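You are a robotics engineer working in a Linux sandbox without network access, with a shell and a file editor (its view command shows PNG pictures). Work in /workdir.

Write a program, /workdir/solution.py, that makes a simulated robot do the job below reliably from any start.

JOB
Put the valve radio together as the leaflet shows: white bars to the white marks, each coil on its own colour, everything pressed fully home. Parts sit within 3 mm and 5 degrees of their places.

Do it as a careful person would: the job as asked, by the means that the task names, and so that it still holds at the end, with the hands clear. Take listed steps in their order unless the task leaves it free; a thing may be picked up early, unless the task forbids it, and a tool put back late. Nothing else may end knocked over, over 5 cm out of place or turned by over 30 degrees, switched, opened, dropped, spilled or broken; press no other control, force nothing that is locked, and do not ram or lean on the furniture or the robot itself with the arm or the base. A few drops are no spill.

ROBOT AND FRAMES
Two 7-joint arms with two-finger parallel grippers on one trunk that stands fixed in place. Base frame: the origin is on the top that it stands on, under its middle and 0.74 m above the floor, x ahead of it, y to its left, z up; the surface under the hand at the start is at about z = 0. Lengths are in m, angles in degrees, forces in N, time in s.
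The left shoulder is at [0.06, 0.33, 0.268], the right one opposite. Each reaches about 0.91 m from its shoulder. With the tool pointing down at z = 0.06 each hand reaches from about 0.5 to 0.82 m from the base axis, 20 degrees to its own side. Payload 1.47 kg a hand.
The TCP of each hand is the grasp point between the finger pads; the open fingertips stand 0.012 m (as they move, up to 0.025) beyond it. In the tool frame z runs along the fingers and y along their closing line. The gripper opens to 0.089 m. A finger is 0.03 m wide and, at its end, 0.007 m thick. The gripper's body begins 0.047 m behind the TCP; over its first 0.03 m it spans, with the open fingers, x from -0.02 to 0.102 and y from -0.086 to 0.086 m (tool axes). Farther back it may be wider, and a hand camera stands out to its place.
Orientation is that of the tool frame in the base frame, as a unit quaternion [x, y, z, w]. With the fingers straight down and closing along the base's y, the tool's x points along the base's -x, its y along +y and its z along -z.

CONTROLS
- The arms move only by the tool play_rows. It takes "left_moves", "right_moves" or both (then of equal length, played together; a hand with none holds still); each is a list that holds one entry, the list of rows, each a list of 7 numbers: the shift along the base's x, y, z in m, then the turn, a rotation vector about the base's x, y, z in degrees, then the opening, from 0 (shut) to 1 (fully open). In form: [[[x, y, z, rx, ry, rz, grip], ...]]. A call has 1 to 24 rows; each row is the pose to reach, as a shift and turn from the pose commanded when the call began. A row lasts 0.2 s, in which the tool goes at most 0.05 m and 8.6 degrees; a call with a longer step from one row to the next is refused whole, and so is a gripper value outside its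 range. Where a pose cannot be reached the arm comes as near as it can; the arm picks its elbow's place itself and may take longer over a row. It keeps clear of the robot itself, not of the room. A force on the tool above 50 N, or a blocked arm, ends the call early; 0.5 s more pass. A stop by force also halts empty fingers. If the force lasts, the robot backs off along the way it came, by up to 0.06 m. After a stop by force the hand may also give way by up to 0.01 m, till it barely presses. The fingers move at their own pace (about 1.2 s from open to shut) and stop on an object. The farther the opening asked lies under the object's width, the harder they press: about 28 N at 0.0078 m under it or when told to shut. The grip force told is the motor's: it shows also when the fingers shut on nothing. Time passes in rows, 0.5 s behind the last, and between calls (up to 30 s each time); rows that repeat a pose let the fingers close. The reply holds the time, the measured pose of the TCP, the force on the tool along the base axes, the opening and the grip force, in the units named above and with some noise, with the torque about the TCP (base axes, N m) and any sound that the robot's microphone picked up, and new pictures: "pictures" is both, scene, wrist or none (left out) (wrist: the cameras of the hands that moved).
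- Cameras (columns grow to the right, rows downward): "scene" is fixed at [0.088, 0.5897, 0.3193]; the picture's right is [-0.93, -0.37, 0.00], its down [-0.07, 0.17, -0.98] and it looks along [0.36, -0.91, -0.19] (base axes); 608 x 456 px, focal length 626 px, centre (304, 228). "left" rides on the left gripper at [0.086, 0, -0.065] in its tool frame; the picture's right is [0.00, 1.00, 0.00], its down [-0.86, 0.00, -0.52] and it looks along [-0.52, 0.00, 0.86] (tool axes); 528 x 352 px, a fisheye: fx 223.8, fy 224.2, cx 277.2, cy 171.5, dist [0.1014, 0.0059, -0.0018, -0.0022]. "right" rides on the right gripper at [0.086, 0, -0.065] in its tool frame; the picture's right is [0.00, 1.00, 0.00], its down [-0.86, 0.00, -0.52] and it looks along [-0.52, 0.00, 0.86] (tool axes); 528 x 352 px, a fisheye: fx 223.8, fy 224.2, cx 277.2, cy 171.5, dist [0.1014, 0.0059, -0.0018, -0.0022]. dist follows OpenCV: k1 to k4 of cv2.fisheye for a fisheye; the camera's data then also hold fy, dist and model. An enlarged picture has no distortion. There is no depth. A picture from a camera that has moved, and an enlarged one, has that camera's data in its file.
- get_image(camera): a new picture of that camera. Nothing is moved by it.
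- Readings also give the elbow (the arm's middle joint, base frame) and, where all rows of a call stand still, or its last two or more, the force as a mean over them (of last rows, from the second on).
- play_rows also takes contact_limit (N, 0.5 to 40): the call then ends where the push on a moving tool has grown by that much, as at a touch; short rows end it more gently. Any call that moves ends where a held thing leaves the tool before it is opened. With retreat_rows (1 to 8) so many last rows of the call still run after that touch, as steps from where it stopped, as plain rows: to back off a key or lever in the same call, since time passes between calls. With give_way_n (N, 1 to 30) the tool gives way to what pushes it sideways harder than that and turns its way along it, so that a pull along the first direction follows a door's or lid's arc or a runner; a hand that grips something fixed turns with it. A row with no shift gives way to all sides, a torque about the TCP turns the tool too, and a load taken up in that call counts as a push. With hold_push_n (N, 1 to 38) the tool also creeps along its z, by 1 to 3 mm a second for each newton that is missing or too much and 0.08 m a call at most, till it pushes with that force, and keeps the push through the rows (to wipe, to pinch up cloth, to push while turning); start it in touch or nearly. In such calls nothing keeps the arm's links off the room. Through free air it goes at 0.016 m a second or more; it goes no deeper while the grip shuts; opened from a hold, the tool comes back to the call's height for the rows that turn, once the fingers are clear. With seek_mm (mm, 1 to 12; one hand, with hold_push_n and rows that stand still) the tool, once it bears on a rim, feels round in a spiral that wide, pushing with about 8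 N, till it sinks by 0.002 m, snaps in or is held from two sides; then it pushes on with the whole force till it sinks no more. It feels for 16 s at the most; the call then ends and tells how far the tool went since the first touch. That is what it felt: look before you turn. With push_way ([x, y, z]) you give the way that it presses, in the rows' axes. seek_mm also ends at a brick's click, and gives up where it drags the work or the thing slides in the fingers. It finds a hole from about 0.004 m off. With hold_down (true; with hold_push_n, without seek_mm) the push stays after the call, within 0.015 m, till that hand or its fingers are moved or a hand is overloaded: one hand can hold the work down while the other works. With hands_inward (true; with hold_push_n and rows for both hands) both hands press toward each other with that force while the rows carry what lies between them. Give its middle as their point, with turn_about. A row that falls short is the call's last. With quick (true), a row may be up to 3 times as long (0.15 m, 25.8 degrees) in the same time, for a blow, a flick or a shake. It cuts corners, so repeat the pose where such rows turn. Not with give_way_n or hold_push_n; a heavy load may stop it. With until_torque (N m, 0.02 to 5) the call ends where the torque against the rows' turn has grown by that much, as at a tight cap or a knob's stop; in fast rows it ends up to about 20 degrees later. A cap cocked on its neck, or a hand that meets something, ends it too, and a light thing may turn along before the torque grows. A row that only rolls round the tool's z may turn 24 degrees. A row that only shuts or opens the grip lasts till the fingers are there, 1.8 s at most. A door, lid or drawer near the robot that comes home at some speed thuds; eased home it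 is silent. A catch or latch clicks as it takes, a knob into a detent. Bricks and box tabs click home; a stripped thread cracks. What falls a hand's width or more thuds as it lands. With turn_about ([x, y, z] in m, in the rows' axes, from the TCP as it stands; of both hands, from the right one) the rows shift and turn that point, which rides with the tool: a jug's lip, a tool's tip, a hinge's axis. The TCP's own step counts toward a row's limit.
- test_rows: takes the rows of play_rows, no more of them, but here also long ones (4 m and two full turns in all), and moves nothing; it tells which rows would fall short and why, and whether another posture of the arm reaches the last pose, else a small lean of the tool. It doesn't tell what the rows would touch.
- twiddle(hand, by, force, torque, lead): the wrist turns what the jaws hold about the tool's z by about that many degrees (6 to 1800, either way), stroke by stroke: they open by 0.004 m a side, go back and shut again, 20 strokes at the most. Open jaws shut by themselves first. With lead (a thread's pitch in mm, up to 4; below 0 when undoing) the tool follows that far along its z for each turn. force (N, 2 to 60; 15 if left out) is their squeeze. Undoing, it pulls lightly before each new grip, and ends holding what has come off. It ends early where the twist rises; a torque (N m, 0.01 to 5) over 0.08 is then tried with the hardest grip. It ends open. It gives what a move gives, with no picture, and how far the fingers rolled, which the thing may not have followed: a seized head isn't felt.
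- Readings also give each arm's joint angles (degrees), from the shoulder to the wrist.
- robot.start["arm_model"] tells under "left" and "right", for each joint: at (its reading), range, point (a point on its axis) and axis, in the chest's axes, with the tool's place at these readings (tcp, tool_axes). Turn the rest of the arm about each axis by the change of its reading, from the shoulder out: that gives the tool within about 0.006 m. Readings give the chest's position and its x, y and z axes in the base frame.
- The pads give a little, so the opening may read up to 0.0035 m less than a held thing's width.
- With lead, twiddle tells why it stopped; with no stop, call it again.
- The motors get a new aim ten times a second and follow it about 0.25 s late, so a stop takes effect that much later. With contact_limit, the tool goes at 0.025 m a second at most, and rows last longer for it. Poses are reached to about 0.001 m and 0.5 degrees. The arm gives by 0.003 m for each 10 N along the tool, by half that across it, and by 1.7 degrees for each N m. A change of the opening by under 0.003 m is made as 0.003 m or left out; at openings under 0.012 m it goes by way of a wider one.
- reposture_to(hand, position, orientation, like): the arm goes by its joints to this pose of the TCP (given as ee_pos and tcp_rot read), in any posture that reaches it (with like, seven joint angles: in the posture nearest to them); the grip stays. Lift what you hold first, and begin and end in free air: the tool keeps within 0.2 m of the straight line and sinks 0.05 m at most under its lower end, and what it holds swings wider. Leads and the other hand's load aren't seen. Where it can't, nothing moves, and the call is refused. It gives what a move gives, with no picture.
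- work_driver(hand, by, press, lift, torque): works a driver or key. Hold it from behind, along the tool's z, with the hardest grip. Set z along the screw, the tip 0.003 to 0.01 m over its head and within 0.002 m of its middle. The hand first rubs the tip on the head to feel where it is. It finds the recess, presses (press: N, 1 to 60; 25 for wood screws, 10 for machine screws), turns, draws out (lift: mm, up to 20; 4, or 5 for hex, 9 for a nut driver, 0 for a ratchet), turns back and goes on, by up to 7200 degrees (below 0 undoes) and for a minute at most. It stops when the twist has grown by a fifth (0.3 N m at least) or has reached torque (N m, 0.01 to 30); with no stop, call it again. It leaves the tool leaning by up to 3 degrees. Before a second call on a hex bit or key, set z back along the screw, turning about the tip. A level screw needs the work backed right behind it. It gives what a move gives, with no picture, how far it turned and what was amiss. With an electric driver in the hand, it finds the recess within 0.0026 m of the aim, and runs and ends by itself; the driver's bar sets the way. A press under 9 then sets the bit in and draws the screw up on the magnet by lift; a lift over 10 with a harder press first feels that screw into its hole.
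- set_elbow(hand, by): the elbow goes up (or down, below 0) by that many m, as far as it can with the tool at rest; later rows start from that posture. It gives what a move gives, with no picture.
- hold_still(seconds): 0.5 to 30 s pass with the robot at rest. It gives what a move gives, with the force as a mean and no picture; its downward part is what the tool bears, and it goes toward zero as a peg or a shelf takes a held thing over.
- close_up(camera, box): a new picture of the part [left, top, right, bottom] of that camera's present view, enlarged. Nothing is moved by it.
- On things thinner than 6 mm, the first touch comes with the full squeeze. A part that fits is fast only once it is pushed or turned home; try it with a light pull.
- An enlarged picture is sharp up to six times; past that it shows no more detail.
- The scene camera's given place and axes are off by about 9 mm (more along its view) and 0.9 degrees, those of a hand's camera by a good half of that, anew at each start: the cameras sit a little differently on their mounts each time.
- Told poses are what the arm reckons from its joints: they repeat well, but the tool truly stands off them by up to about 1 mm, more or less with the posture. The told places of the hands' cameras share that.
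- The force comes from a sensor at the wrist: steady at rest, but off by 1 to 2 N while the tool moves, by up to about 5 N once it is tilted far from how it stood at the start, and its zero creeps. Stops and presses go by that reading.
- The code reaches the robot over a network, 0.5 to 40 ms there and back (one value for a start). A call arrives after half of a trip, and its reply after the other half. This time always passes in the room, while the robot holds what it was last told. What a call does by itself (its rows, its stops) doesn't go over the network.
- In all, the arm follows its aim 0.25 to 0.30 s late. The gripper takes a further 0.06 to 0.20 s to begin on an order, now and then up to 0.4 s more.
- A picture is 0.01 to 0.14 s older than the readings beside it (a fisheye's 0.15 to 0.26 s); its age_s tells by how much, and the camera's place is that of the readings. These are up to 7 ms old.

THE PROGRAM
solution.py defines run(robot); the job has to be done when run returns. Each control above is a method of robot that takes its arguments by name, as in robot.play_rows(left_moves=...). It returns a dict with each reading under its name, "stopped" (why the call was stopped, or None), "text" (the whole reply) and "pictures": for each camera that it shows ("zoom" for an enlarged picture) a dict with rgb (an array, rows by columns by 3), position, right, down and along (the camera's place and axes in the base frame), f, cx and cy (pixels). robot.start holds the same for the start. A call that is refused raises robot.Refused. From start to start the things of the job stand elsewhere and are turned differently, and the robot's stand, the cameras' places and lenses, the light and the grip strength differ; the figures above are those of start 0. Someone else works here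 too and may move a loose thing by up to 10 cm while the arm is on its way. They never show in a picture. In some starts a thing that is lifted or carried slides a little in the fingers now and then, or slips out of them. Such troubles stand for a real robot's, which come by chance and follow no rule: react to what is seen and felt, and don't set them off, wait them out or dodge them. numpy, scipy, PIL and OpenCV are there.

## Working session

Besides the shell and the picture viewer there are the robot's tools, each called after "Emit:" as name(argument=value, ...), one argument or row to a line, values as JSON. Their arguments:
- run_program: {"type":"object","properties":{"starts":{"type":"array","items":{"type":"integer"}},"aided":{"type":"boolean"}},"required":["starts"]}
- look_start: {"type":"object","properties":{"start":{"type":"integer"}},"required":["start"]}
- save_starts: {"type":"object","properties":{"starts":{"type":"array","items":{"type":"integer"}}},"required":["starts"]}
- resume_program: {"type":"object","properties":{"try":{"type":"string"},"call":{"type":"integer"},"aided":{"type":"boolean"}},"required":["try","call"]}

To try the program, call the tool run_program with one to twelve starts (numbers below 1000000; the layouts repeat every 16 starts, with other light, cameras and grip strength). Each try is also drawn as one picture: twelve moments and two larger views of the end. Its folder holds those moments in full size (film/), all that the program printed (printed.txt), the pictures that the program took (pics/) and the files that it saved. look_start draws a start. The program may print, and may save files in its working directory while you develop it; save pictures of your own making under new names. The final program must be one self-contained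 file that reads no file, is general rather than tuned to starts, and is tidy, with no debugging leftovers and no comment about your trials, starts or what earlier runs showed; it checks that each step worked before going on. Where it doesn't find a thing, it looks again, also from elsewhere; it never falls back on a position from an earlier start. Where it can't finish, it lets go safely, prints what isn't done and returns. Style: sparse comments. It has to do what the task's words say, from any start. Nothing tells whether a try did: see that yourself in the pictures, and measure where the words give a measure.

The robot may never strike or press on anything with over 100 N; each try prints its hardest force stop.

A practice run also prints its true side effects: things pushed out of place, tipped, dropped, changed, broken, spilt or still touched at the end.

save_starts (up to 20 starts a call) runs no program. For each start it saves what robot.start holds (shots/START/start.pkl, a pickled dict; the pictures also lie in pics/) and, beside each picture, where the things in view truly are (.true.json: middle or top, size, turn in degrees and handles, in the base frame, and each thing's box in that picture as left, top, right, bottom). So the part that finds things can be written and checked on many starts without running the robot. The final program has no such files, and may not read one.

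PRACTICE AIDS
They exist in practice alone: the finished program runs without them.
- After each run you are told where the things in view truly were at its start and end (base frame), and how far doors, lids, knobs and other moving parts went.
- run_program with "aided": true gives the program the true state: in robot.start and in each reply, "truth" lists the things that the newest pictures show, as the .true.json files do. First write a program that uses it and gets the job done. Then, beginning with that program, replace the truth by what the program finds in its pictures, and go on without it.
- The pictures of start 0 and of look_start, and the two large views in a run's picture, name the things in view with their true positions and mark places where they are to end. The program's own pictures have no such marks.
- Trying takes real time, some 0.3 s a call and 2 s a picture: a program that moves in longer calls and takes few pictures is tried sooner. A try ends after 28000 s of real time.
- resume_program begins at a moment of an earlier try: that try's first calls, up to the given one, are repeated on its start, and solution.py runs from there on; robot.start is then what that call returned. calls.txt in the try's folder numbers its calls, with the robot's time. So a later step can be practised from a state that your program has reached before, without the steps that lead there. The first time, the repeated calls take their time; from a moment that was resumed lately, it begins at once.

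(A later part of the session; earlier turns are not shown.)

```bash
cd /workdir && ls && wc -l src/* && cat mk.sh && cat src/a_geom.py src/b_robot.py
```

```text
dev
mk.sh
pics
runs
shots
solution.py
src
start0
v
   93 src/a_geom.py
  240 src/b_robot.py
   48 src/c_view.py
  161 src/d_shape.py
  150 src/e_fit.py
   93 src/f_find.py
  437 src/g_job.py
   31 src/x_collect.py
   45 src/z_dbg.py
 1298 total
cd /workdir; cat src/[a-w]_*.py src/z_dbg.py > solution.py; python -c "import solution"
"""Puts the valve radio together with the right arm. Lengths are in mm, angles in degrees."""
from dataclasses import dataclass
from functools import cache
from itertools import product

import cv2
import numpy as np
from numpy.linalg import inv, norm
from scipy.ndimage import grey_dilation
from scipy.optimize import least_squares
from scipy.spatial.transform import Rotation

X, Y, Z = np.eye(3)
RANDOM = np.random.default_rng(1)


class Trouble(Exception):
    """A step did not work."""


# ---------------------------------------------------------------- geometry

def about(axis, angle):
    return Rotation.from_rotvec(np.multiply.outer(angle, axis), degrees=True).as_matrix()


def pose(place=(0, 0, 0), turn=(0, 0, 0)):
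    frame = np.eye(4)
    frame[:3, :3] = Rotation.from_rotvec(turn, degrees=True).as_matrix()
    frame[:3, 3] = place
    return frame


def put(frame, points):
    return np.asarray(points, float) @ frame[:3, :3].T + frame[:3, 3]


def moved(frame, shift=(0, 0, 0), turn=(0, 0, 0)):
    """The frame shifted and turned about its own origin, in base axes."""
    return pose(frame[:3, 3] + shift, turn) @ pose(-frame[:3, 3]) @ frame


def between(a, b):
    turn = Rotation.from_matrix(b[:3, :3] @ a[:3, :3].T).as_rotvec(degrees=True)
    return b[:3, 3] - a[:3, 3], turn


def heading(vector):
    return np.degrees(np.arctan2(vector[1], vector[0]))


def lean(frame):
    return np.degrees(np.arccos(np.clip(frame[2, 2], -1, 1)))


def unit(vectors):
    return vectors / np.maximum(norm(vectors, axis=-1, keepdims=True), 1e-9)


def corners(low, high):
    return np.array(list(product(*zip(low, high))), float)


def pointing(place, yaw, tilt=0):
    """Fingers down; at yaw 0 the camera is on the -x side, and a positive tilt raises it."""
    return pose(place, yaw * Z) @ pose(turn=(180 + tilt) * Y)


class Solid:
    """A box whose outline is grown by a radius; with no width it is a cylinder."""

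    def __init__(self, frame, low, high, radius=0):
        self.frame = frame @ pose(np.add(low, high) / 2)
        self.half = np.subtract(high, low) / 2
        self.radius = radius

    def distance(self, points):
        d = abs((points - self.frame[:3, 3]) @ self.frame[:3, :3]) - self.half
        side = self.join(d[..., 0], d[..., 1]) - self.radius
        return self.join(side, d[..., 2])

    @staticmethod
    def join(a, b):
        return np.where((a > 0) & (b > 0), np.sqrt(a * a + b * b), np.maximum(a, b))


def distance(solids, points):
    nearest = np.full(points.shape[:-1], 1e3)
    for solid in solids:
        nearest = np.minimum(nearest, solid.distance(points))
    return nearest


# ---------------------------------------------------------------- the robot's shape

OPEN = 89
SHOULDER = np.array([60, -330, 268.])
UPPER, FORE, WRIST = np.array([[52.5, 0, 293], [-77.5, 0, 342.5], [-76, 0, 246.8]])
LIMITS = np.array([[-175, -116, -175, -3, -175, -95, -175], [175, 118, 175, 181, 175, 178, 175]])
CAPSULES = [  # link, two ends, radius
    (0, (0, 0, 0), (0, 75, 0), 52), (1, (0, 90, 0), (0, 80, 100), 40),
    (1, (0, 70, 110), (0, 0, 150), 45), (2, (0, 0, 153), (0, 0, 223), 45),
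    (2, (52, 0, 293), (52, -70, 293), 48), (3, (0, -85, 0), (-77, -75, 120), 34),
    (3, (-77, -60, 125), (-77, 0, 125), 43), (4, (0, 0, -210), (0, 0, -140), 42),
    (4, (0, -30, -110), (0, -70, -60), 25), (4, (0, -70, -60), (0, -60, 0), 30),
    (4, (0, -50, 0), (0, 0, 0), 40), (5, (0, 0, 0), (-76, 0, 0), 42),
    (6, (0, 0, -250), (0, 0, -130), 40)]
TRUNK = [Solid(pose(SHOULDER), (0, 0, -268), (0, 0, -215), 78),
         Solid(pose(SHOULDER), (0, 0, -268), (0, 0, 50), 65)]
LENS = pose((86, 0, -65), -31.2 * Y) @ pose(turn=90 * Z)


def fingertip(gap):
    return np.sqrt(55 ** 2 - (gap / 2 - 9) ** 2) - 30


@cache
def hand_points(gap, pitch=7):
    """Points on the skin of the gripper and its camera, in the tool frame."""
    tip, y = fingertip(gap), gap / 2
    swing = 40.15 - np.degrees(np.arcsin((y - 9) / 55))
    _, ky, kz = (0, 35, -91) + about(X, swing) @ (0, 51, 25)
    outlines = [  # x from, x to, y, z
        [(-16, 16, y, tip - 40), (-16, 16, y, tip), (-16, 16, y + 6, tip),
         (-16, 16, y + 6, tip - 40)],
        [(-9, 9, y + 12, tip - 8), (-9, 9, y + 12, tip - 40), (-14, 14, y + 19, tip - 46),
         (-14, 14, y + 32, tip - 60), (-8, 8, ky, kz), (-8, 8, ky, kz - 14), (-8, 8, 50, -100)],
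        [(-20, 30, 0, -47), (-20, 30, 40, -47), (-20, 30, 53, -60), (-20, 30, 53, -105),
         (-37, 37, 37, -130)],
        [(-56, -32, 0, -80), (-56, -32, 16, -80), (-56, -32, 16, -122)],
        [(72, 100, 0, -61), (72, 100, 14, -61), (72, 111, 14, -75), (60, 111, 14, -100),
         (36, 70, 10, -122)]]
    points = []
    for outline in np.array(sum((list(zip(o, o[1:])) for o in outlines), [])):
        for x0, x1, y, z in np.linspace(*outline, int(np.ptp(outline, axis=0).max() / pitch) + 2):
            points += [(x, y, z) for x in np.linspace(x0, x1, int((x1 - x0) / pitch) + 2)]
    return np.unique(np.r_[points, np.multiply(points, (1, -1, 1))].round(1), axis=0)


def fingers(tool, gap):
    tip, y = fingertip(gap), gap / 2
    return [Solid(tool @ pose(turn=side * Z), low, high) for side in (0, 180) for low, high in (
        ((-17, y + 0.3, tip - 42), (17, y + 8, tip + 1)), ((-10, y, tip - 46), (10, y + 13, tip - 6)),
        ((-14, y + 2, -60), (14, y + 32, tip - 42)))]


def links(postures):
    """Axes and origin of each link, for many postures at once."""
    postures = np.atleast_2d(postures) + (0, 0, 0, 0, 0, 0, 180)
    axes, origin, frames = np.eye(3), np.tile(SHOULDER, (len(postures), 1)), []
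    steps = 0 * X, 0 * X, UPPER, FORE, 0 * X, WRIST, 0 * X
    for angle, axis, step in zip(postures.T, (Z, Y, Z, Y, Z, Y, Z), steps):
        axes = axes @ about(axis, angle)
        frames.append((axes, origin))
        origin = origin + axes @ step
    return frames


def carried(link, points):
    return points @ link[0].transpose(0, 2, 1) + link[1][:, None]


def postures_for(tool):
    """Elbow-up joint angles that reach the tool pose, sampled over the last joint."""
    q7 = np.tile(np.arange(-168, 169, 2.), 2)
    branch = np.repeat([1, -1], len(q7) // 2)
    hand = tool[:3, :3] @ about(Z, -180 - q7)
    span = np.einsum('nji,nj->ni', hand, tool[:3, 3] - hand @ WRIST - SHOULDER)
    a, b = norm(UPPER), norm(FORE)
    bend = ((span ** 2).sum(1) - a * a - b * b) / (2 * a * b)
    q4 = np.degrees(np.arccos(bend.clip(-1, 1))) + heading(UPPER[::-2]) - heading(FORE[::-2])
    fore = about(Y, -q4) @ UPPER + FORE
    rise = fore[:, 2] / np.hypot(span[:, 0], span[:, 2])
    q6 = branch * np.degrees(np.arccos(rise.clip(-1, 1))) - heading(span.T[::-2])
    q5 = heading(fore.T) - heading(np.einsum('nij,nj->in', about(Y, q6), span))
    upper = hand @ about(Y, -q6) @ about(Z, -q5) @ about(Y, -q4)
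    side = np.where(upper[:, 2, 0] < 0, 1, -1)
    q = np.c_[heading(side * upper[:, :, 2].T),
              side * np.degrees(np.arccos(upper[:, 2, 2].clip(-1, 1))),
              heading(side * (upper[:, 2] * (-1, 1, 1)).T), q4,
              (q5 + 180) % 360 - 180, (q6 + 180) % 360 - 180, q7]
    good = (abs(bend) < 1) & (abs(rise) < 1) & (abs(q[:, 4]) < 70)
    return q[good & ((q > LIMITS[0] + 2) & (q < LIMITS[1] - 2)).all(1)]


def arm_room(postures, solids):
    """How far the arm's links stay from the solids, for each posture."""
    frames = links(postures)
    return np.min([distance(solids, carried(frames[i], np.linspace(a, b, 4))).min(1) - radius
                   for i, a, b, radius in CAPSULES], axis=0)


def hand_room(postures, solids, points):
    """How far points that ride with the tool stay from the solids and the upper arm."""
    frames = links(postures)
    points = carried(frames[6], points)
    room = distance(solids + TRUNK, points).min(1)
    for i, a, b, radius in CAPSULES[:4]:
        centres = carried(frames[i], np.linspace(a, b, 3))
        room = np.minimum(room, norm(points[:, None] - centres[:, :, None], axis=-1).min((1, 2)) - radius)
    return room


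def best_posture(tool, solids, near=None, loyalty=0.02):
    """The most comfortable posture for a tool pose, and its cost."""
    q = postures_for(tool)
    room = arm_room(q, solids) if len(q) else np.zeros(0)
    q, room = q[room > 6], room[room > 6]
    if not len(q):
        return None, np.inf
    slack = np.minimum(q - LIMITS[0], LIMITS[1] - q)
    cost = (abs(q[:, 4]) / 3 + (np.maximum(0, 35 - room) / 8) ** 2
            + (np.maximum(0, (15, 15, 15, 7, 15, 15, 22) - slack) ** 2).sum(1) / 12)
    if near is not None:
        cost += loyalty * abs(q - near)[:, 4:].sum(1)
    return q[cost.argmin()], cost.min()


# ---------------------------------------------------------------- moving

class Arm:
    def __init__(self, robot, side):
        self.robot, self.side = robot, side
        self.sounds = ''
        self.read(robot.start)
        self.aim, self.gap = self.tool, OPEN

    def read(self, reply):
        place, turn, self.joints, self.force, torque, width = (
            np.array(reply[f'{self.side}_{name}'])
            for name in ('ee_pos', 'tcp_rot', 'joint angles', 'contact_force', 'ft_torque', 'width'))
        self.tool = pose(place * 1000, Rotation.from_quat(turn).as_rotvec(degrees=True))
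        self.torque, self.width = torque * 1000, float(width * 1000)
        self.still = False
        self.sounds += str(reply.get('heard') or '')
        if reply['stopped']:
            self.aim = self.tool
        return not reply['stopped']

    def rows(self, goal, step=35):
        shift, turn = between(self.aim, goal)
        count = min(int(max(norm(shift) / step, norm(turn) / 8)) + 1, 23)
        return {f'{self.side}_moves': [[
            [*(k * shift / 1000).tolist(), *(k * turn).tolist(), float(self.gap / OPEN)]
            for k in np.minimum(np.arange(1, count + 2) / count, 1)]]}

    def line(self, goal, step=35, **options):
        """Goes straight to the goal; false if something stopped it."""
        reply = self.robot.play_rows(**self.rows(goal, step), **options)
        self.aim = goal
        return self.read(reply)

    def shift(self, by, step=35, **options):
        return self.line(moved(self.aim, by), step, **options)

    def reaches(self, goal):
        return 'fall short' not in self.robot.test_rows(**self.rows(goal))['text']

    def grip(self, gap):
        if gap != self.gap:
            self.gap = min(gap, OPEN)
            self.line(self.aim)

    def rest(self):
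        self.read(self.robot.hold_still(seconds=0.5))
        self.still = True

    def travel(self, goal, solids, posture=None, load=np.zeros((0, 3))):
        """Goes through free air by the joints, round whatever is in the way."""
        if posture is None:
            posture = best_posture(goal, solids, self.joints)[0]
        if posture is None:
            raise Trouble('out of reach')
        points = np.r_[hand_points(max(self.gap, self.width), 16), load]
        for attempt in range(6):
            try:
                for tool, q in self.route(goal, posture, solids, points, direct=not attempt):
                    reply = self.robot.reposture_to(
                        hand='right', position=(tool[:3, 3] / 1000).tolist(), like=q.tolist(),
                        orientation=Rotation.from_matrix(tool[:3, :3]).as_quat().tolist())
                    self.aim = tool
                    dbg('  jump', tool[:3, 3].round(), q.round(), (reply['right_joint angles'] - q).round())
                    if not self.read(reply):
                        raise Trouble('the arm met something on its way')
                return
            except self.robot.Refused as refusal:
                dbg('  refused', refusal)
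                continue
        raise Trouble('no way there')

    def route(self, goal, posture, solids, points, direct):
        def room(q):
            return np.minimum(arm_room(q, solids), hand_room(q, solids, points))

        def free(a, b):
            way = np.linspace(a[1], b[1], int(abs(a[1] - b[1]).max() / 5) + 8)
            axes, places = links(way)[6]
            straight = np.linspace(places[0], places[-1], len(way))
            if (places[:, 2].min() < straight[:, 2].min() - 35
                    or norm(places - straight, axis=1).max() > 170
                    or axes[:, 2, 2].max() > max(-0.75, axes[[0, -1], 2, 2].max() + 0.1)):
                return False
            rooms = room(way)
            return rooms.min() > min(25, 0.8 * rooms[0] - 1, 0.8 * rooms[-1] - 1, rooms[0] - 1)

        def length(*stops):
            return sum(norm((a[1] - b[1]) * (1, 1, 1, 1, 1, 1, 0.3)) for a, b in zip(stops, stops[1:]))

        start, end = (self.tool, self.joints), (goal, posture)
        if direct and free(start, end):
            return [end]
        stops = []
        for _ in range(120):
            bearing, reach, height, roll = RANDOM.uniform((-80, 170, 210, -160), (60, 380, 380, 160))
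            place = SHOULDER * (1, 1, 0) + about(Z, bearing) @ (reach, 0, height)
            tool = pointing(place, bearing + 180 + roll)
            q = best_posture(tool, solids)[0]
            if q is not None and room(q)[0] > 30:
                stops.append((tool, q))
        stops.sort(key=lambda stop: length(start, stop, end))
        firsts = []
        for stop in stops:
            if free(start, stop):
                if free(stop, end):
                    return [stop, end]
                firsts.append(stop)
        pairs = product(firsts, [stop for stop in stops if free(stop, end)])
        for a, b in sorted(pairs, key=lambda pair: length(start, *pair, end))[:200]:
            if free(a, b):
                return [a, b, end]
        raise Trouble('no free way there')
```

```bash
cd /workdir && cat src/g_job.py src/z_dbg.py
```

```text
# ---------------------------------------------------------------- planning a grasp

PICK_MARGIN, PLACE_MARGIN = 12, 7


@dataclass(eq=False)
class Part:
    kind: Kind
    frame: np.ndarray
    home: bool = False


@dataclass
class Stop:
    """A tool pose among things, and the pose and posture from which the hand comes down to it."""
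    tool: np.ndarray
    above: np.ndarray
    posture: np.ndarray
    cost: float


@dataclass
class Plan:
    cost: float
    angles: tuple = None
    width: float = None
    pick: Stop = None
    place: Stop = None


def plan_stop(tool, foot, solids, gap):
    skin = hand_points(gap)
    low, cost = best_posture(tool, solids)
    if low is None or hand_room(low, [], skin)[0] < 2:
        return None
    for shortfall in 0, 30, 60, 90, 120:
        above = moved(tool, (190 - foot - shortfall) * Z)
        high, more = best_posture(above, solids, low, 0.3)
        if high is not None and abs(high[6] - low[6]) < 30 and hand_room(high, solids, skin)[0] > 2:
            return Stop(tool, above, high, cost + best_posture(above, solids)[1] / 2 + shortfall / 6)
    return None


def tightness(solids, points):
    room = distance(solids, points + 4 * Z).min()
    return np.inf if room < 1 else 0.6 * max(0, 7 - room) ** 2


def nearby(solids, *frames):
    return [s for s in solids + TRUNK if s.distance(np.array(frames)[:, :3, 3]).min() < 170]


def plan_grasp(kind, frame, seat, solids, shunned):
    """The best way to take a part so that it can also be set down."""
    yaws = range(-180, 180, 90 if kind.period == 180 else 10)
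    widths = {yaw: 2 * (kind.shape.radius + kind.shape.half[yaw % 180 == 0]) for yaw in yaws}
    ends, margins, near = (frame, seat), (PICK_MARGIN, PLACE_MARGIN), nearby(solids, frame, seat)

    def tool_at(end, yaw, tilt):
        tool = pointing(kind.hold * Z, yaw, tilt) @ pose(-kind.depth * Z)
        return ends[end] @ moved(tool, max(0, 3 - put(tool, hand_points(widths[yaw]))[:, 2].min()) * Z)

    @cache
    def cramp(end, yaw, tilt):
        return tightness(near, put(tool_at(end, yaw, tilt), hand_points(widths[yaw] + margins[end])))

    @cache
    def stop(end, yaw, tilt):
        return plan_stop(tool_at(end, yaw, tilt), ends[end][2, 3], solids, widths[yaw] + margins[end])

    def effort(yaw, tilt):
        blind = kind.period == 360 and abs(yaw) > 40  # the camera would not see the bar
        return (0.4 * abs(tilt) + 8 * blind
                + sum(30 / (1 + abs(yaw - a) / 10 + abs(tilt - b) / 5) for a, b in shunned))

    best = Plan(np.inf)
    for yaw, tilt in sorted(product(yaws, range(-40, 41, 5)), key=lambda angles: effort(*angles)):
        for spin in range(0, 360, kind.period or 10):
            final, cost = (yaw + spin + 180) % 360 - 180, effort(yaw, tilt)
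            if cost >= best.cost:
                return best
            cost += cramp(0, yaw, tilt) + cramp(1, final, tilt)
            if cost < best.cost and (pick := stop(0, yaw, tilt)) and (place := stop(1, final, tilt)):
                cost += pick.cost + place.cost + abs(pick.posture[6] - place.posture[6]) / 100
                if cost < best.cost:
                    best = Plan(cost, (yaw, tilt), widths[yaw], pick, place)
                    best.info = f'plan {yaw} {final} {tilt} cost {best.cost:.0f} tight {cramp(0, yaw, tilt):.0f} {cramp(1, final, tilt):.0f} stops {pick.cost:.0f} {place.cost:.0f} lift {(pick.above - pick.tool)[2, 3]:.0f} {pick.posture.round()}'  # dbg
    return best


def plan_press(top, solids, joints):
    """The best stop for pressing on a point with the shut fingertips."""
    for slant in 0, 5, 10, 15:
        options = []
        for yaw, tilt in product(range(-180, 180, 15), {-slant, slant}):
            tool = pointing(top, yaw, tilt) @ pose(-fingertip(0) * Z)
            cost = tightness(nearby(solids, tool), put(tool, hand_points(0)))
            if cost < np.inf and (stop := plan_stop(tool, top[2], solids, 0)):
                options.append((cost + stop.cost + abs(stop.posture - joints).max() / 20, stop))
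        if options:
            return min(options, key=lambda option: option[0])[1]
    raise Trouble('there is no room to press it')


def viewpoint(target, away, yaw, tilt):
    tool = pointing((0, 0, 0), yaw, tilt)
    return moved(tool, target - put(tool @ LENS, away * about(X, 14) @ Z))


# ---------------------------------------------------------------- the bench as seen

class Camera:
    def __init__(self, arm):
        self.arm = arm
        self.fisheye = View(arm.robot.start['pictures'][arm.side], pose())
        self.lens = inv(arm.tool) @ self.fisheye.told
        self.mount, self.gain = pose(), 1

    def view(self, points=None):
        """An enlarged view round the points, or the whole view."""
        arm = self.arm
        if not arm.still:
            arm.rest()
        if points is None:
            picture = arm.robot.get_image(camera=arm.side)['pictures'][arm.side]
        else:
            pixels = self.fisheye.project(points, arm.tool @ self.lens @ self.mount)
            size = np.array(self.fisheye.rgb.shape[1::-1])
            half = np.clip(np.ptp(pixels, axis=0).max() / 2 + 4, 45, 145)
            middle = ((pixels.min(0) + pixels.max(0)) / 2).clip(half, size - half)
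            box = np.r_[middle - half, middle + half].astype(int).tolist()
            picture = arm.robot.close_up(camera=arm.side, box=box)['pictures']['zoom']
        keep('view', mount=self.mount, gain=self.gain, tool=arm.tool, width=arm.width, side=arm.side)
        return View(picture, self.mount, self.gain, fingers(arm.tool, arm.width))


class Bench:
    def __init__(self, arm):
        self.arm, self.camera = arm, Camera(arm)
        self.chassis = self.rack = None
        self.parts = []
        self.furniture = [  # a cautious guess until the bench has been seen
            Solid(pose(), (-900, -900, -99), (900, 900, 150)),
            Solid(pose(), (550, -900, 0), (900, 900, 270)),
            Solid(pose(), (-900, -2000, 0), (900, min(arm.tool[1, 3] - 85, -520), 2000))]

    def solids(self, but=None):
        solids = list(self.furniture)
        if self.chassis is not None and but is not CHASSIS:
            solids += CHASSIS.solids(self.chassis)
        if self.rack is not None and but is not RACK:
            solids += RACK.solids(self.rack)
        return solids + [s for p in self.parts if p is not but for s in p.kind.shape.solids(p.frame)]

    def tour(self, stations, half=None):
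        """Views from each station (target, distance, yaw, tilt) that can be reached."""
        views = []
        self.arm.grip(OPEN)
        for target, away, yaw, tilt in stations:
            solids, options = self.solids(), []
            for turn, back in product((0, -20, 20, -45, 45), (0, 40, 80)):
                tool = viewpoint(target + back * Y, away, yaw + turn, tilt)
                posture, cost = best_posture(tool, solids, self.arm.joints)
                if posture is not None and hand_room(posture, solids, hand_points(OPEN, 16))[0] > 25:
                    options.append((cost + abs(turn) / 4 + back / 5, tool, posture))
            if options:
                _, tool, posture = min(options, key=lambda option: option[0])
                self.arm.travel(tool, solids, posture)
                views.append(self.camera.view(half and target + corners((-half, -half, 0), (half, half, 0))))
        return views

    def learn(self):
        """Finds the chassis, calibrates the camera on it and maps the furniture."""
        for x, y, yaw in (310, -290, 25), (300, -170, 60), (330, -330, -90):
            wide = self.tour([(np.array([x, y, 0]), 450, yaw, 17)])
            chassis = find_chassis(wide[0]) if wide else None
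            if chassis is not None:
                break
        else:
            raise Trouble('the chassis is not in sight')
        self.chassis, self.camera.gain = chassis, colour_gain(wide, chassis)
        self.map_furniture(wide)
        top = put(chassis, 45 * Z)
        views = self.tour([(top, 230, 60, 30), (top, 210, 175, 20), (top, 230, -90, -10),
                           (top, 200, -60, 20), (top, 220, 0, -5)], 120)
        self.camera.gain = self.camera.gain * colour_gain(views, chassis)
        self.camera.mount, self.chassis = calibrate(views, chassis)
        self.map_furniture(wide + self.tour([(put(self.chassis, (120, -130, 0)), 330, 180, 17)]))
        self.furniture.pop()

    def map_furniture(self, views):
        views = [View(view.picture, self.camera.mount, self.camera.gain, view.screens) for view in views]
        origin = pose(self.chassis[:3, 3])
        wall = find_wall(views, self.chassis) - origin[1, 3]
        slopes = [pose(turn=yaw * Z) @ pose(turn=-62 * Y) for yaw in range(-12, 13, 2)]
        spots = grid(origin @ pose((200, -110, 0)), 80, 170, 5).reshape(-1, 3)
        score, leaflet = search(views, LEAFLET, slopes, spots, count=3)[0]
        dbg('wall', wall, 'leaflet', score, leaflet[:3, 3])
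        half = 214 if score > 0.2 else 900
        self.furniture = [
            Solid(origin, (-900, -900, -99), (900, 900, 0)),
            Solid(origin, (-900, -2000, 0), (900, wall + 3, 2000)),
            Solid(origin, (400, -900, 0), (900, 900, 2000)),
            Solid(leaflet, (-5, -half, -250), (303, half, 4)),
            Solid(origin, (-100, 190, 0), (400, 900, 110)),  # the neighbouring kit
            Solid(origin, (-400, -900, 0), (400, -150, 135))]  # parts not yet seen

    def survey(self):
        """Finds every part that is not home yet."""
        stations = [(put(pose(self.chassis[:3, 3]), (x, y, 0)), 350, yaw, tilt) for x, y, yaw, tilt in (
            (120, -130, 180, 17), (100, -300, -100, 17), (-60, -300, -90, 10))]
        views = self.tour(stations, 300)
        self.identify(views)

    def identify(self, views):
        self.parts, self.rack = [part for part in self.parts if part.home], None
        spots = grid(pose(self.chassis[:3, 3] - 180 * Y), 280, 320, 4).reshape(-1, 3)

        def free(margin):
            return spots[distance(self.solids(), spots + 15 * Z) > margin]

        def wanted(kind):
            return len(kind.seats) - sum(part.kind is kind for part in self.parts)

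        if wanted(PLUG):
            turns = [pose(20 * Z, yaw * Z) for yaw in range(0, 180, 30)]
            plug = search(views, PLUG.shape, turns, free(8), self.solids(), 3)[0][1]
            turns = [pose(turn=yaw * Z) @ inv(pose((*PLUG.slots[0], 20))) for yaw in range(0, 360, 2)]
            score, self.rack = search(views, RACK, turns, plug[None, :3, 3], self.solids(), 1)[0]
            dbg('rack', score, self.rack[:3, 3], heading(self.rack[:, 0]))
            for kind in KINDS:
                found = [fit(views, kind.shape, self.rack @ pose((*slot, 20)), (3, 3, 0, 0, 0, 0), RACK.solids(self.rack)) for slot in kind.slots]
                dbg(kind.name, [round(float(q), 2) for f, q in found])
                self.parts += [Part(kind, f) for f, q in found if q > 0.33][:wanted(kind)]
        for kind in KINDS:
            if wanted(kind) and not kind.slots:
                found = search(views, kind.shape, [pose()], free(10), self.solids())
                dbg(kind.name, [(round(float(q), 2), f[:2, 3].round()) for q, f in found[:3]])
                self.parts += [Part(kind, f) for q, f in found if q > 0.28][:wanted(kind)]

    def locate(self, part, reach):
        """Looks at a loose part again; gives how far it is from where it was thought to be."""
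        view = self.camera.view(part.kind.shape.bounds(part.frame, 2 * reach + 5))
        spans = reach, reach, 0, 0, 0, 4 * (part.kind.period == 180)
        frame, quality = fit([view], part.kind.shape, part.frame, spans, self.solids(part),
                             pose(part.frame[:3, 3]))
        paint = paint_match([view], part.kind.shape, frame, self.solids(part))
        bar = bar_turn(view, frame, self.solids(part)) if part.kind.period == 360 else None
        keep('locate', kind=part.kind.name, frame=frame)
        dbg(' locate', between(part.frame, frame)[0], frame[:3, 3], f'{heading(frame[:, 0]):.1f} q{quality:.2f} p{paint:.2f} bar {bar}', truth_near(frame[:3, 3]))
        if quality < 0.35:
            raise Trouble('it is not where it was')
        shift, part.frame = norm(frame[:3, 3] - part.frame[:3, 3]), frame
        return shift


# ---------------------------------------------------------------- the work

class Fitter:
    def __init__(self, robot):
        self.arm = Arm(robot, 'right')
        self.bench = Bench(self.arm)
        self.witness = Camera(Arm(robot, 'left'))

    def park_left(self):
        left = self.witness.arm
        x, y, z = left.aim[:3, 3]
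        left.line(moved(left.aim, (min(0, 420 - x), 0, max(0, 350 - z))))
        left.line(pointing((340, 370, 360), -90))

    def post_witness(self):
        """Holds the left hand's camera beside the chassis and calibrates it there."""
        camera, chassis = self.witness, self.bench.chassis
        tool = pointing((0, 0, 0), -90, -30)
        camera.arm.line(moved(tool, chassis[:3, 3] + (-55, 400, 260) - (tool @ LENS)[:3, 3]))
        self.bench.furniture.append(Solid(camera.arm.tool, (-110, -90, -400), (115, 90, 25)))
        for spans in (25, 25, 0, 0, 0, 3), (4, 10, 6, 1.5, 1.5, 1.5), (4, 10, 6, 1, 1, 1):
            views = [camera.view(put(chassis, corners((-90, y - 80, 0), (90, y + 80, 50)))) for y in (-60, 60)]
            seen, quality = fit(views, CHASSIS, chassis, spans)
            camera.mount = inv(views[0].told) @ chassis @ inv(seen) @ views[0].frame
            dbg('witness', *between(pose(), camera.mount), quality)
        keep('witness', frame=chassis)
        camera.gain = colour_gain(views, seen)

    def take(self, kind, seat, shunned):
        """Grips a loose part of the kind; gives the part, the plan and the tool's frame on the part."""
        arm, bench = self.arm, self.bench
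        for _ in range(5):
            plans = {part: plan_grasp(kind, part.frame, seat, bench.solids(part), shunned)
                     for part in bench.parts if part.kind is kind and not part.home}
            if not plans:
                raise Trouble('it is not in sight')
            part, plan = min(plans.items(), key=lambda item: item[1].cost)
            if not plan.pick:
                raise Trouble('no grasp has room')
            dbg(kind.name, plan.info)
            grasp = inv(part.frame) @ plan.pick.tool
            arm.grip(plan.width + PICK_MARGIN)
            arm.travel(plan.pick.above, bench.solids(), plan.pick.posture)
            if not arm.reaches(plan.pick.tool):
                dbg(' not in reach')
                shunned.append(plan.angles)
            elif bench.locate(part, 6) < 3:
                break
        else:
            raise Trouble('could not get at it')
        clear = kind.shape.height - kind.hold + 30
        if not arm.line(moved(part.frame @ grasp, clear * Z), 20):
            raise Trouble('something is in the way')
        bench.locate(part, 3)
        if not arm.line(part.frame @ grasp, contact_limit=8):
            raise Trouble('the fingers met something')
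        arm.grip(0)
        arm.rest()
        dbg(' gripped', arm.width, between(part.frame @ grasp, arm.tool))
        if abs(arm.width - plan.width) > 3.5:
            raise Trouble('the grasp missed')
        return part, plan, grasp

    def measure(self, part, hold, seat):
        """Finds how the part sits in the fingers, from both hands' cameras."""
        arm, bench, kind = self.arm, self.bench, part.kind
        arm.rest()
        part.frame = arm.tool @ hold
        points = np.r_[kind.shape.bounds(part.frame, 8), put(seat, corners((-30, -30, 0), (30, 30, 0)))]
        views = [camera.view(points) for camera in (bench.camera, self.witness)]
        for view in views:
            view.screens = fingers(arm.tool, arm.width)
            seen, quality = fit([view], CHASSIS, bench.chassis, (3, 3, 0, 0, 0, 0), bench.solids(CHASSIS))
            view.frame = bench.chassis @ inv(seen) @ view.frame
            dbg(' chassis', between(bench.chassis, seen)[0][:2], f'q{quality:.2f}')
        frame, quality = part.frame, 0
        for _ in range(2):
            pivot = frame @ inv(hold) @ pose(kind.depth * Z)
            frame, quality = fit(views, kind.shape, frame, (3, 1.5, 5, 3, 6, 4 * bool(kind.period)), bench.solids(part), pivot)
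        keep('hand', kind=kind.name, frame=frame, hold=hold, tool=arm.tool, width=arm.width, eyes=[v.frame for v in views], parts=[(p.kind.name, p.frame) for p in bench.parts if p is not part], chassis=bench.chassis)
        dbg(' in hand', *between(hold, inv(arm.tool) @ frame), f'q{quality:.2f} at', frame[:3, 3], f'{heading(frame[:, 0]):.1f}', truth_near(put(frame, 20 * Z)))
        part.frame = frame
        return inv(arm.tool) @ frame

    def push(self, goal, floor, limit, axis=None):
        """Presses down, yielding sideways, until a snap, the floor or the force limit."""
        arm = self.arm
        for _ in range(30):
            force, torque = arm.force - self.zero[0], arm.torque - self.zero[1]
            off = goal[:3, 3] - arm.tool[:3, 3]
            twist = 0 if axis is None else (torque - np.cross(axis - arm.tool[:3, 3], force))[2]
            dbg('   push', -off, force, round(twist))
            if 'snap' in arm.sounds or -off[2] < floor or force[2] > limit - 1 or norm(force) > 46:
                break
            shift = 0.2 * force + 0.3 * off
            shift[2] = -min(2, 0.25 * (limit - force[2]) + 0.2)
            if not arm.line(moved(arm.aim, shift, np.clip(twist / 250, -1, 1) * (abs(twist) > 35) * Z)):
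                break
        return arm.tool[2, 3] - goal[2, 3]

    def touch_down(self, goal, height):
        """Settles exactly over the goal and comes down until something is felt."""
        arm = self.arm
        over = moved(goal, height * Z)
        for _ in range(3):
            shift, turn = between(arm.tool, over)
            if norm(shift[:2]) < 0.35 and abs(shift[2]) < 2 and norm(turn) < 0.7:
                break
            if not arm.line(moved(arm.aim, shift, turn), 10):
                raise Trouble('something is in the way')
        arm.rest()
        self.zero = arm.force, arm.torque
        arm.shift(-height * Z, 3, contact_limit=4)

    def install(self, kind, spot, shunned):
        arm, bench = self.arm, self.bench
        part, plan, grasp = self.take(kind, bench.chassis @ pose(spot), shunned)
        pick, place = plan.pick, plan.place
        seat = place.tool @ inv(grasp)
        hold = inv(arm.tool) @ part.frame
        width = arm.width
        arm.shift(18 * Z, 6)
        arm.line(moved(arm.aim, (pick.above - arm.aim)[2, 3] * Z), 25)
        load = put(hold, kind.shape.edges[::25, 0])
        if abs(arm.width - width) < 3:
            arm.travel(place.above, bench.solids(part), place.posture, load)
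        if abs(arm.width - width) > 3:
            raise Trouble('it slipped out')
        goal, hover = place.tool, (130 - spot[2]) * Z
        for attempt in range(3):
            arm.line(moved(goal, hover), 20)
            hold = self.measure(part, hold, seat)
            goal = seat @ inv(hold)
            arm.line(moved(goal, hover), 20)
            arm.sounds = ''
            self.touch_down(goal, 70 if kind is CAN else kind.stroke + 4)
            left = self.push(goal, 6 if kind.period else 2, 14, seat[:3, 3] if kind.period else None)
            arm.shift((arm.tool - arm.aim)[2, 3] * Z)
            if left < kind.stroke - 3:
                break
            dbg(' MISSED', left)
        else:
            raise Trouble('it does not go in')
        arm.grip(plan.width + PLACE_MARGIN)
        part.frame, part.home = seat, True
        top = kind.shape.height
        arm.shift((top - kind.hold + 25) * Z, 8)
        arm.shift(max(0, 200 - arm.aim[2, 3]) * Z, 20)
        if 'snap' not in arm.sounds:
            stop = plan_press(put(part.frame, top * Z), bench.solids(part), arm.joints)
            arm.grip(0)
            arm.travel(stop.above, bench.solids(), stop.posture)
            self.touch_down(stop.tool, 14)
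            self.push(stop.tool, -4, 44)
            arm.line(moved(stop.tool, 25 * Z), 10)
            arm.line(stop.above, 20)
        dbg(' DONE', arm.sounds)

    def work(self):
        self.park_left()
        self.bench.learn()
        self.bench.survey()
        self.post_witness()
        for kind in KINDS:
            for spot in kind.seats:
                shunned = []
                for attempt in range(2):
                    try:
                        self.install(kind, spot, shunned)
                        break
                    except Trouble as trouble:
                        dbg('TROUBLE', kind.name, trouble)
                        self.bench.camera.view()
                        if self.arm.gap == 0 and self.arm.width > 5:
                            return
                        self.arm.line(moved(self.arm.aim, max(0, 215 - self.arm.aim[2, 3]) * Z))
                        self.bench.survey()


def run(robot):
    Fitter(robot).work()


# ================================================================ dev harness
import pickle as _pk, time as _tm, traceback as _tb
np.set_printoptions(precision=2, suppress=True, linewidth=200)
_LOG = None
_KEEP = []
_STATE = {'n': 0}
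def dbg(*a):
    if _LOG is None: print(*a)
    else: print(*a, file=_LOG, flush=True)
def keep(tag, **k):
    _KEEP.append(dict(tag=tag, call=_STATE['n'], **k))
class _Proxy:
    def __init__(s, r): s._r = r; s.start = r.start; s.Refused = r.Refused; s.calls = open('detail.txt', 'w')
    def __getattr__(s, name):
        f = getattr(s._r, name)
        def g(**k):
            _STATE['n'] += 1
            o = f(**k)
            kk = {a: (np.round(b[0][-1], 4).tolist(), len(b[0])) if a.endswith('moves') else (np.round(b, 3).tolist() if isinstance(b, list) else b) for a, b in k.items()}
            extra = [l for l in o['text'].split('\n') if not l.startswith(('left_', 'right_', 'chest', 'time', 'head', 'truth')) and 'joints allow' not in l]
            print(_STATE['n'], name, kk, '->', *[f"{a[6:]}={o[a]}" for a in ('right_ee_pos', 'right_tcp_rot', 'right_contact_force', 'right_ft_torque', 'right_width', 'right_joint angles') if a in o], o.get('time'), str(extra)[:400], file=s.calls, flush=True)
            if o.get('heard'): dbg('  HEARD', _STATE['n'], o['heard'])
            if o.get('pictures'):
                for c, p in o['pictures'].items(): _KEEP.append(dict(tag='pic', call=_STATE['n'], pic=p, truth=o.get('truth')))
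                _STATE['truth'] = o.get('truth')
            return o
        return g
def truth_near(p):
    T = _STATE.get('truth')
    if not T: return ''
    T = T['things'] if isinstance(T, dict) else T
    if not T: return ''
    t = min(T, key=lambda t: norm(np.multiply(t['centre'], 1000) - p))
    return f"TRUTH {t['name']} {np.multiply(t['centre'], 1000)} yaw {t['yaw']} tilt {t['tilt']}"
_run = run
def run(robot):
    global _LOG
    _LOG = open('log.txt', 'w'); t = _tm.time()
    try: _run(_Proxy(robot))
    except BaseException:
        dbg(_tb.format_exc()); raise
    finally:
        dbg('calls', _STATE['n'], 'real', round(_tm.time() - t), 'cpu', round(_tm.process_time())); _pk.dump(_KEEP, open('S.pkl', 'wb'))
```

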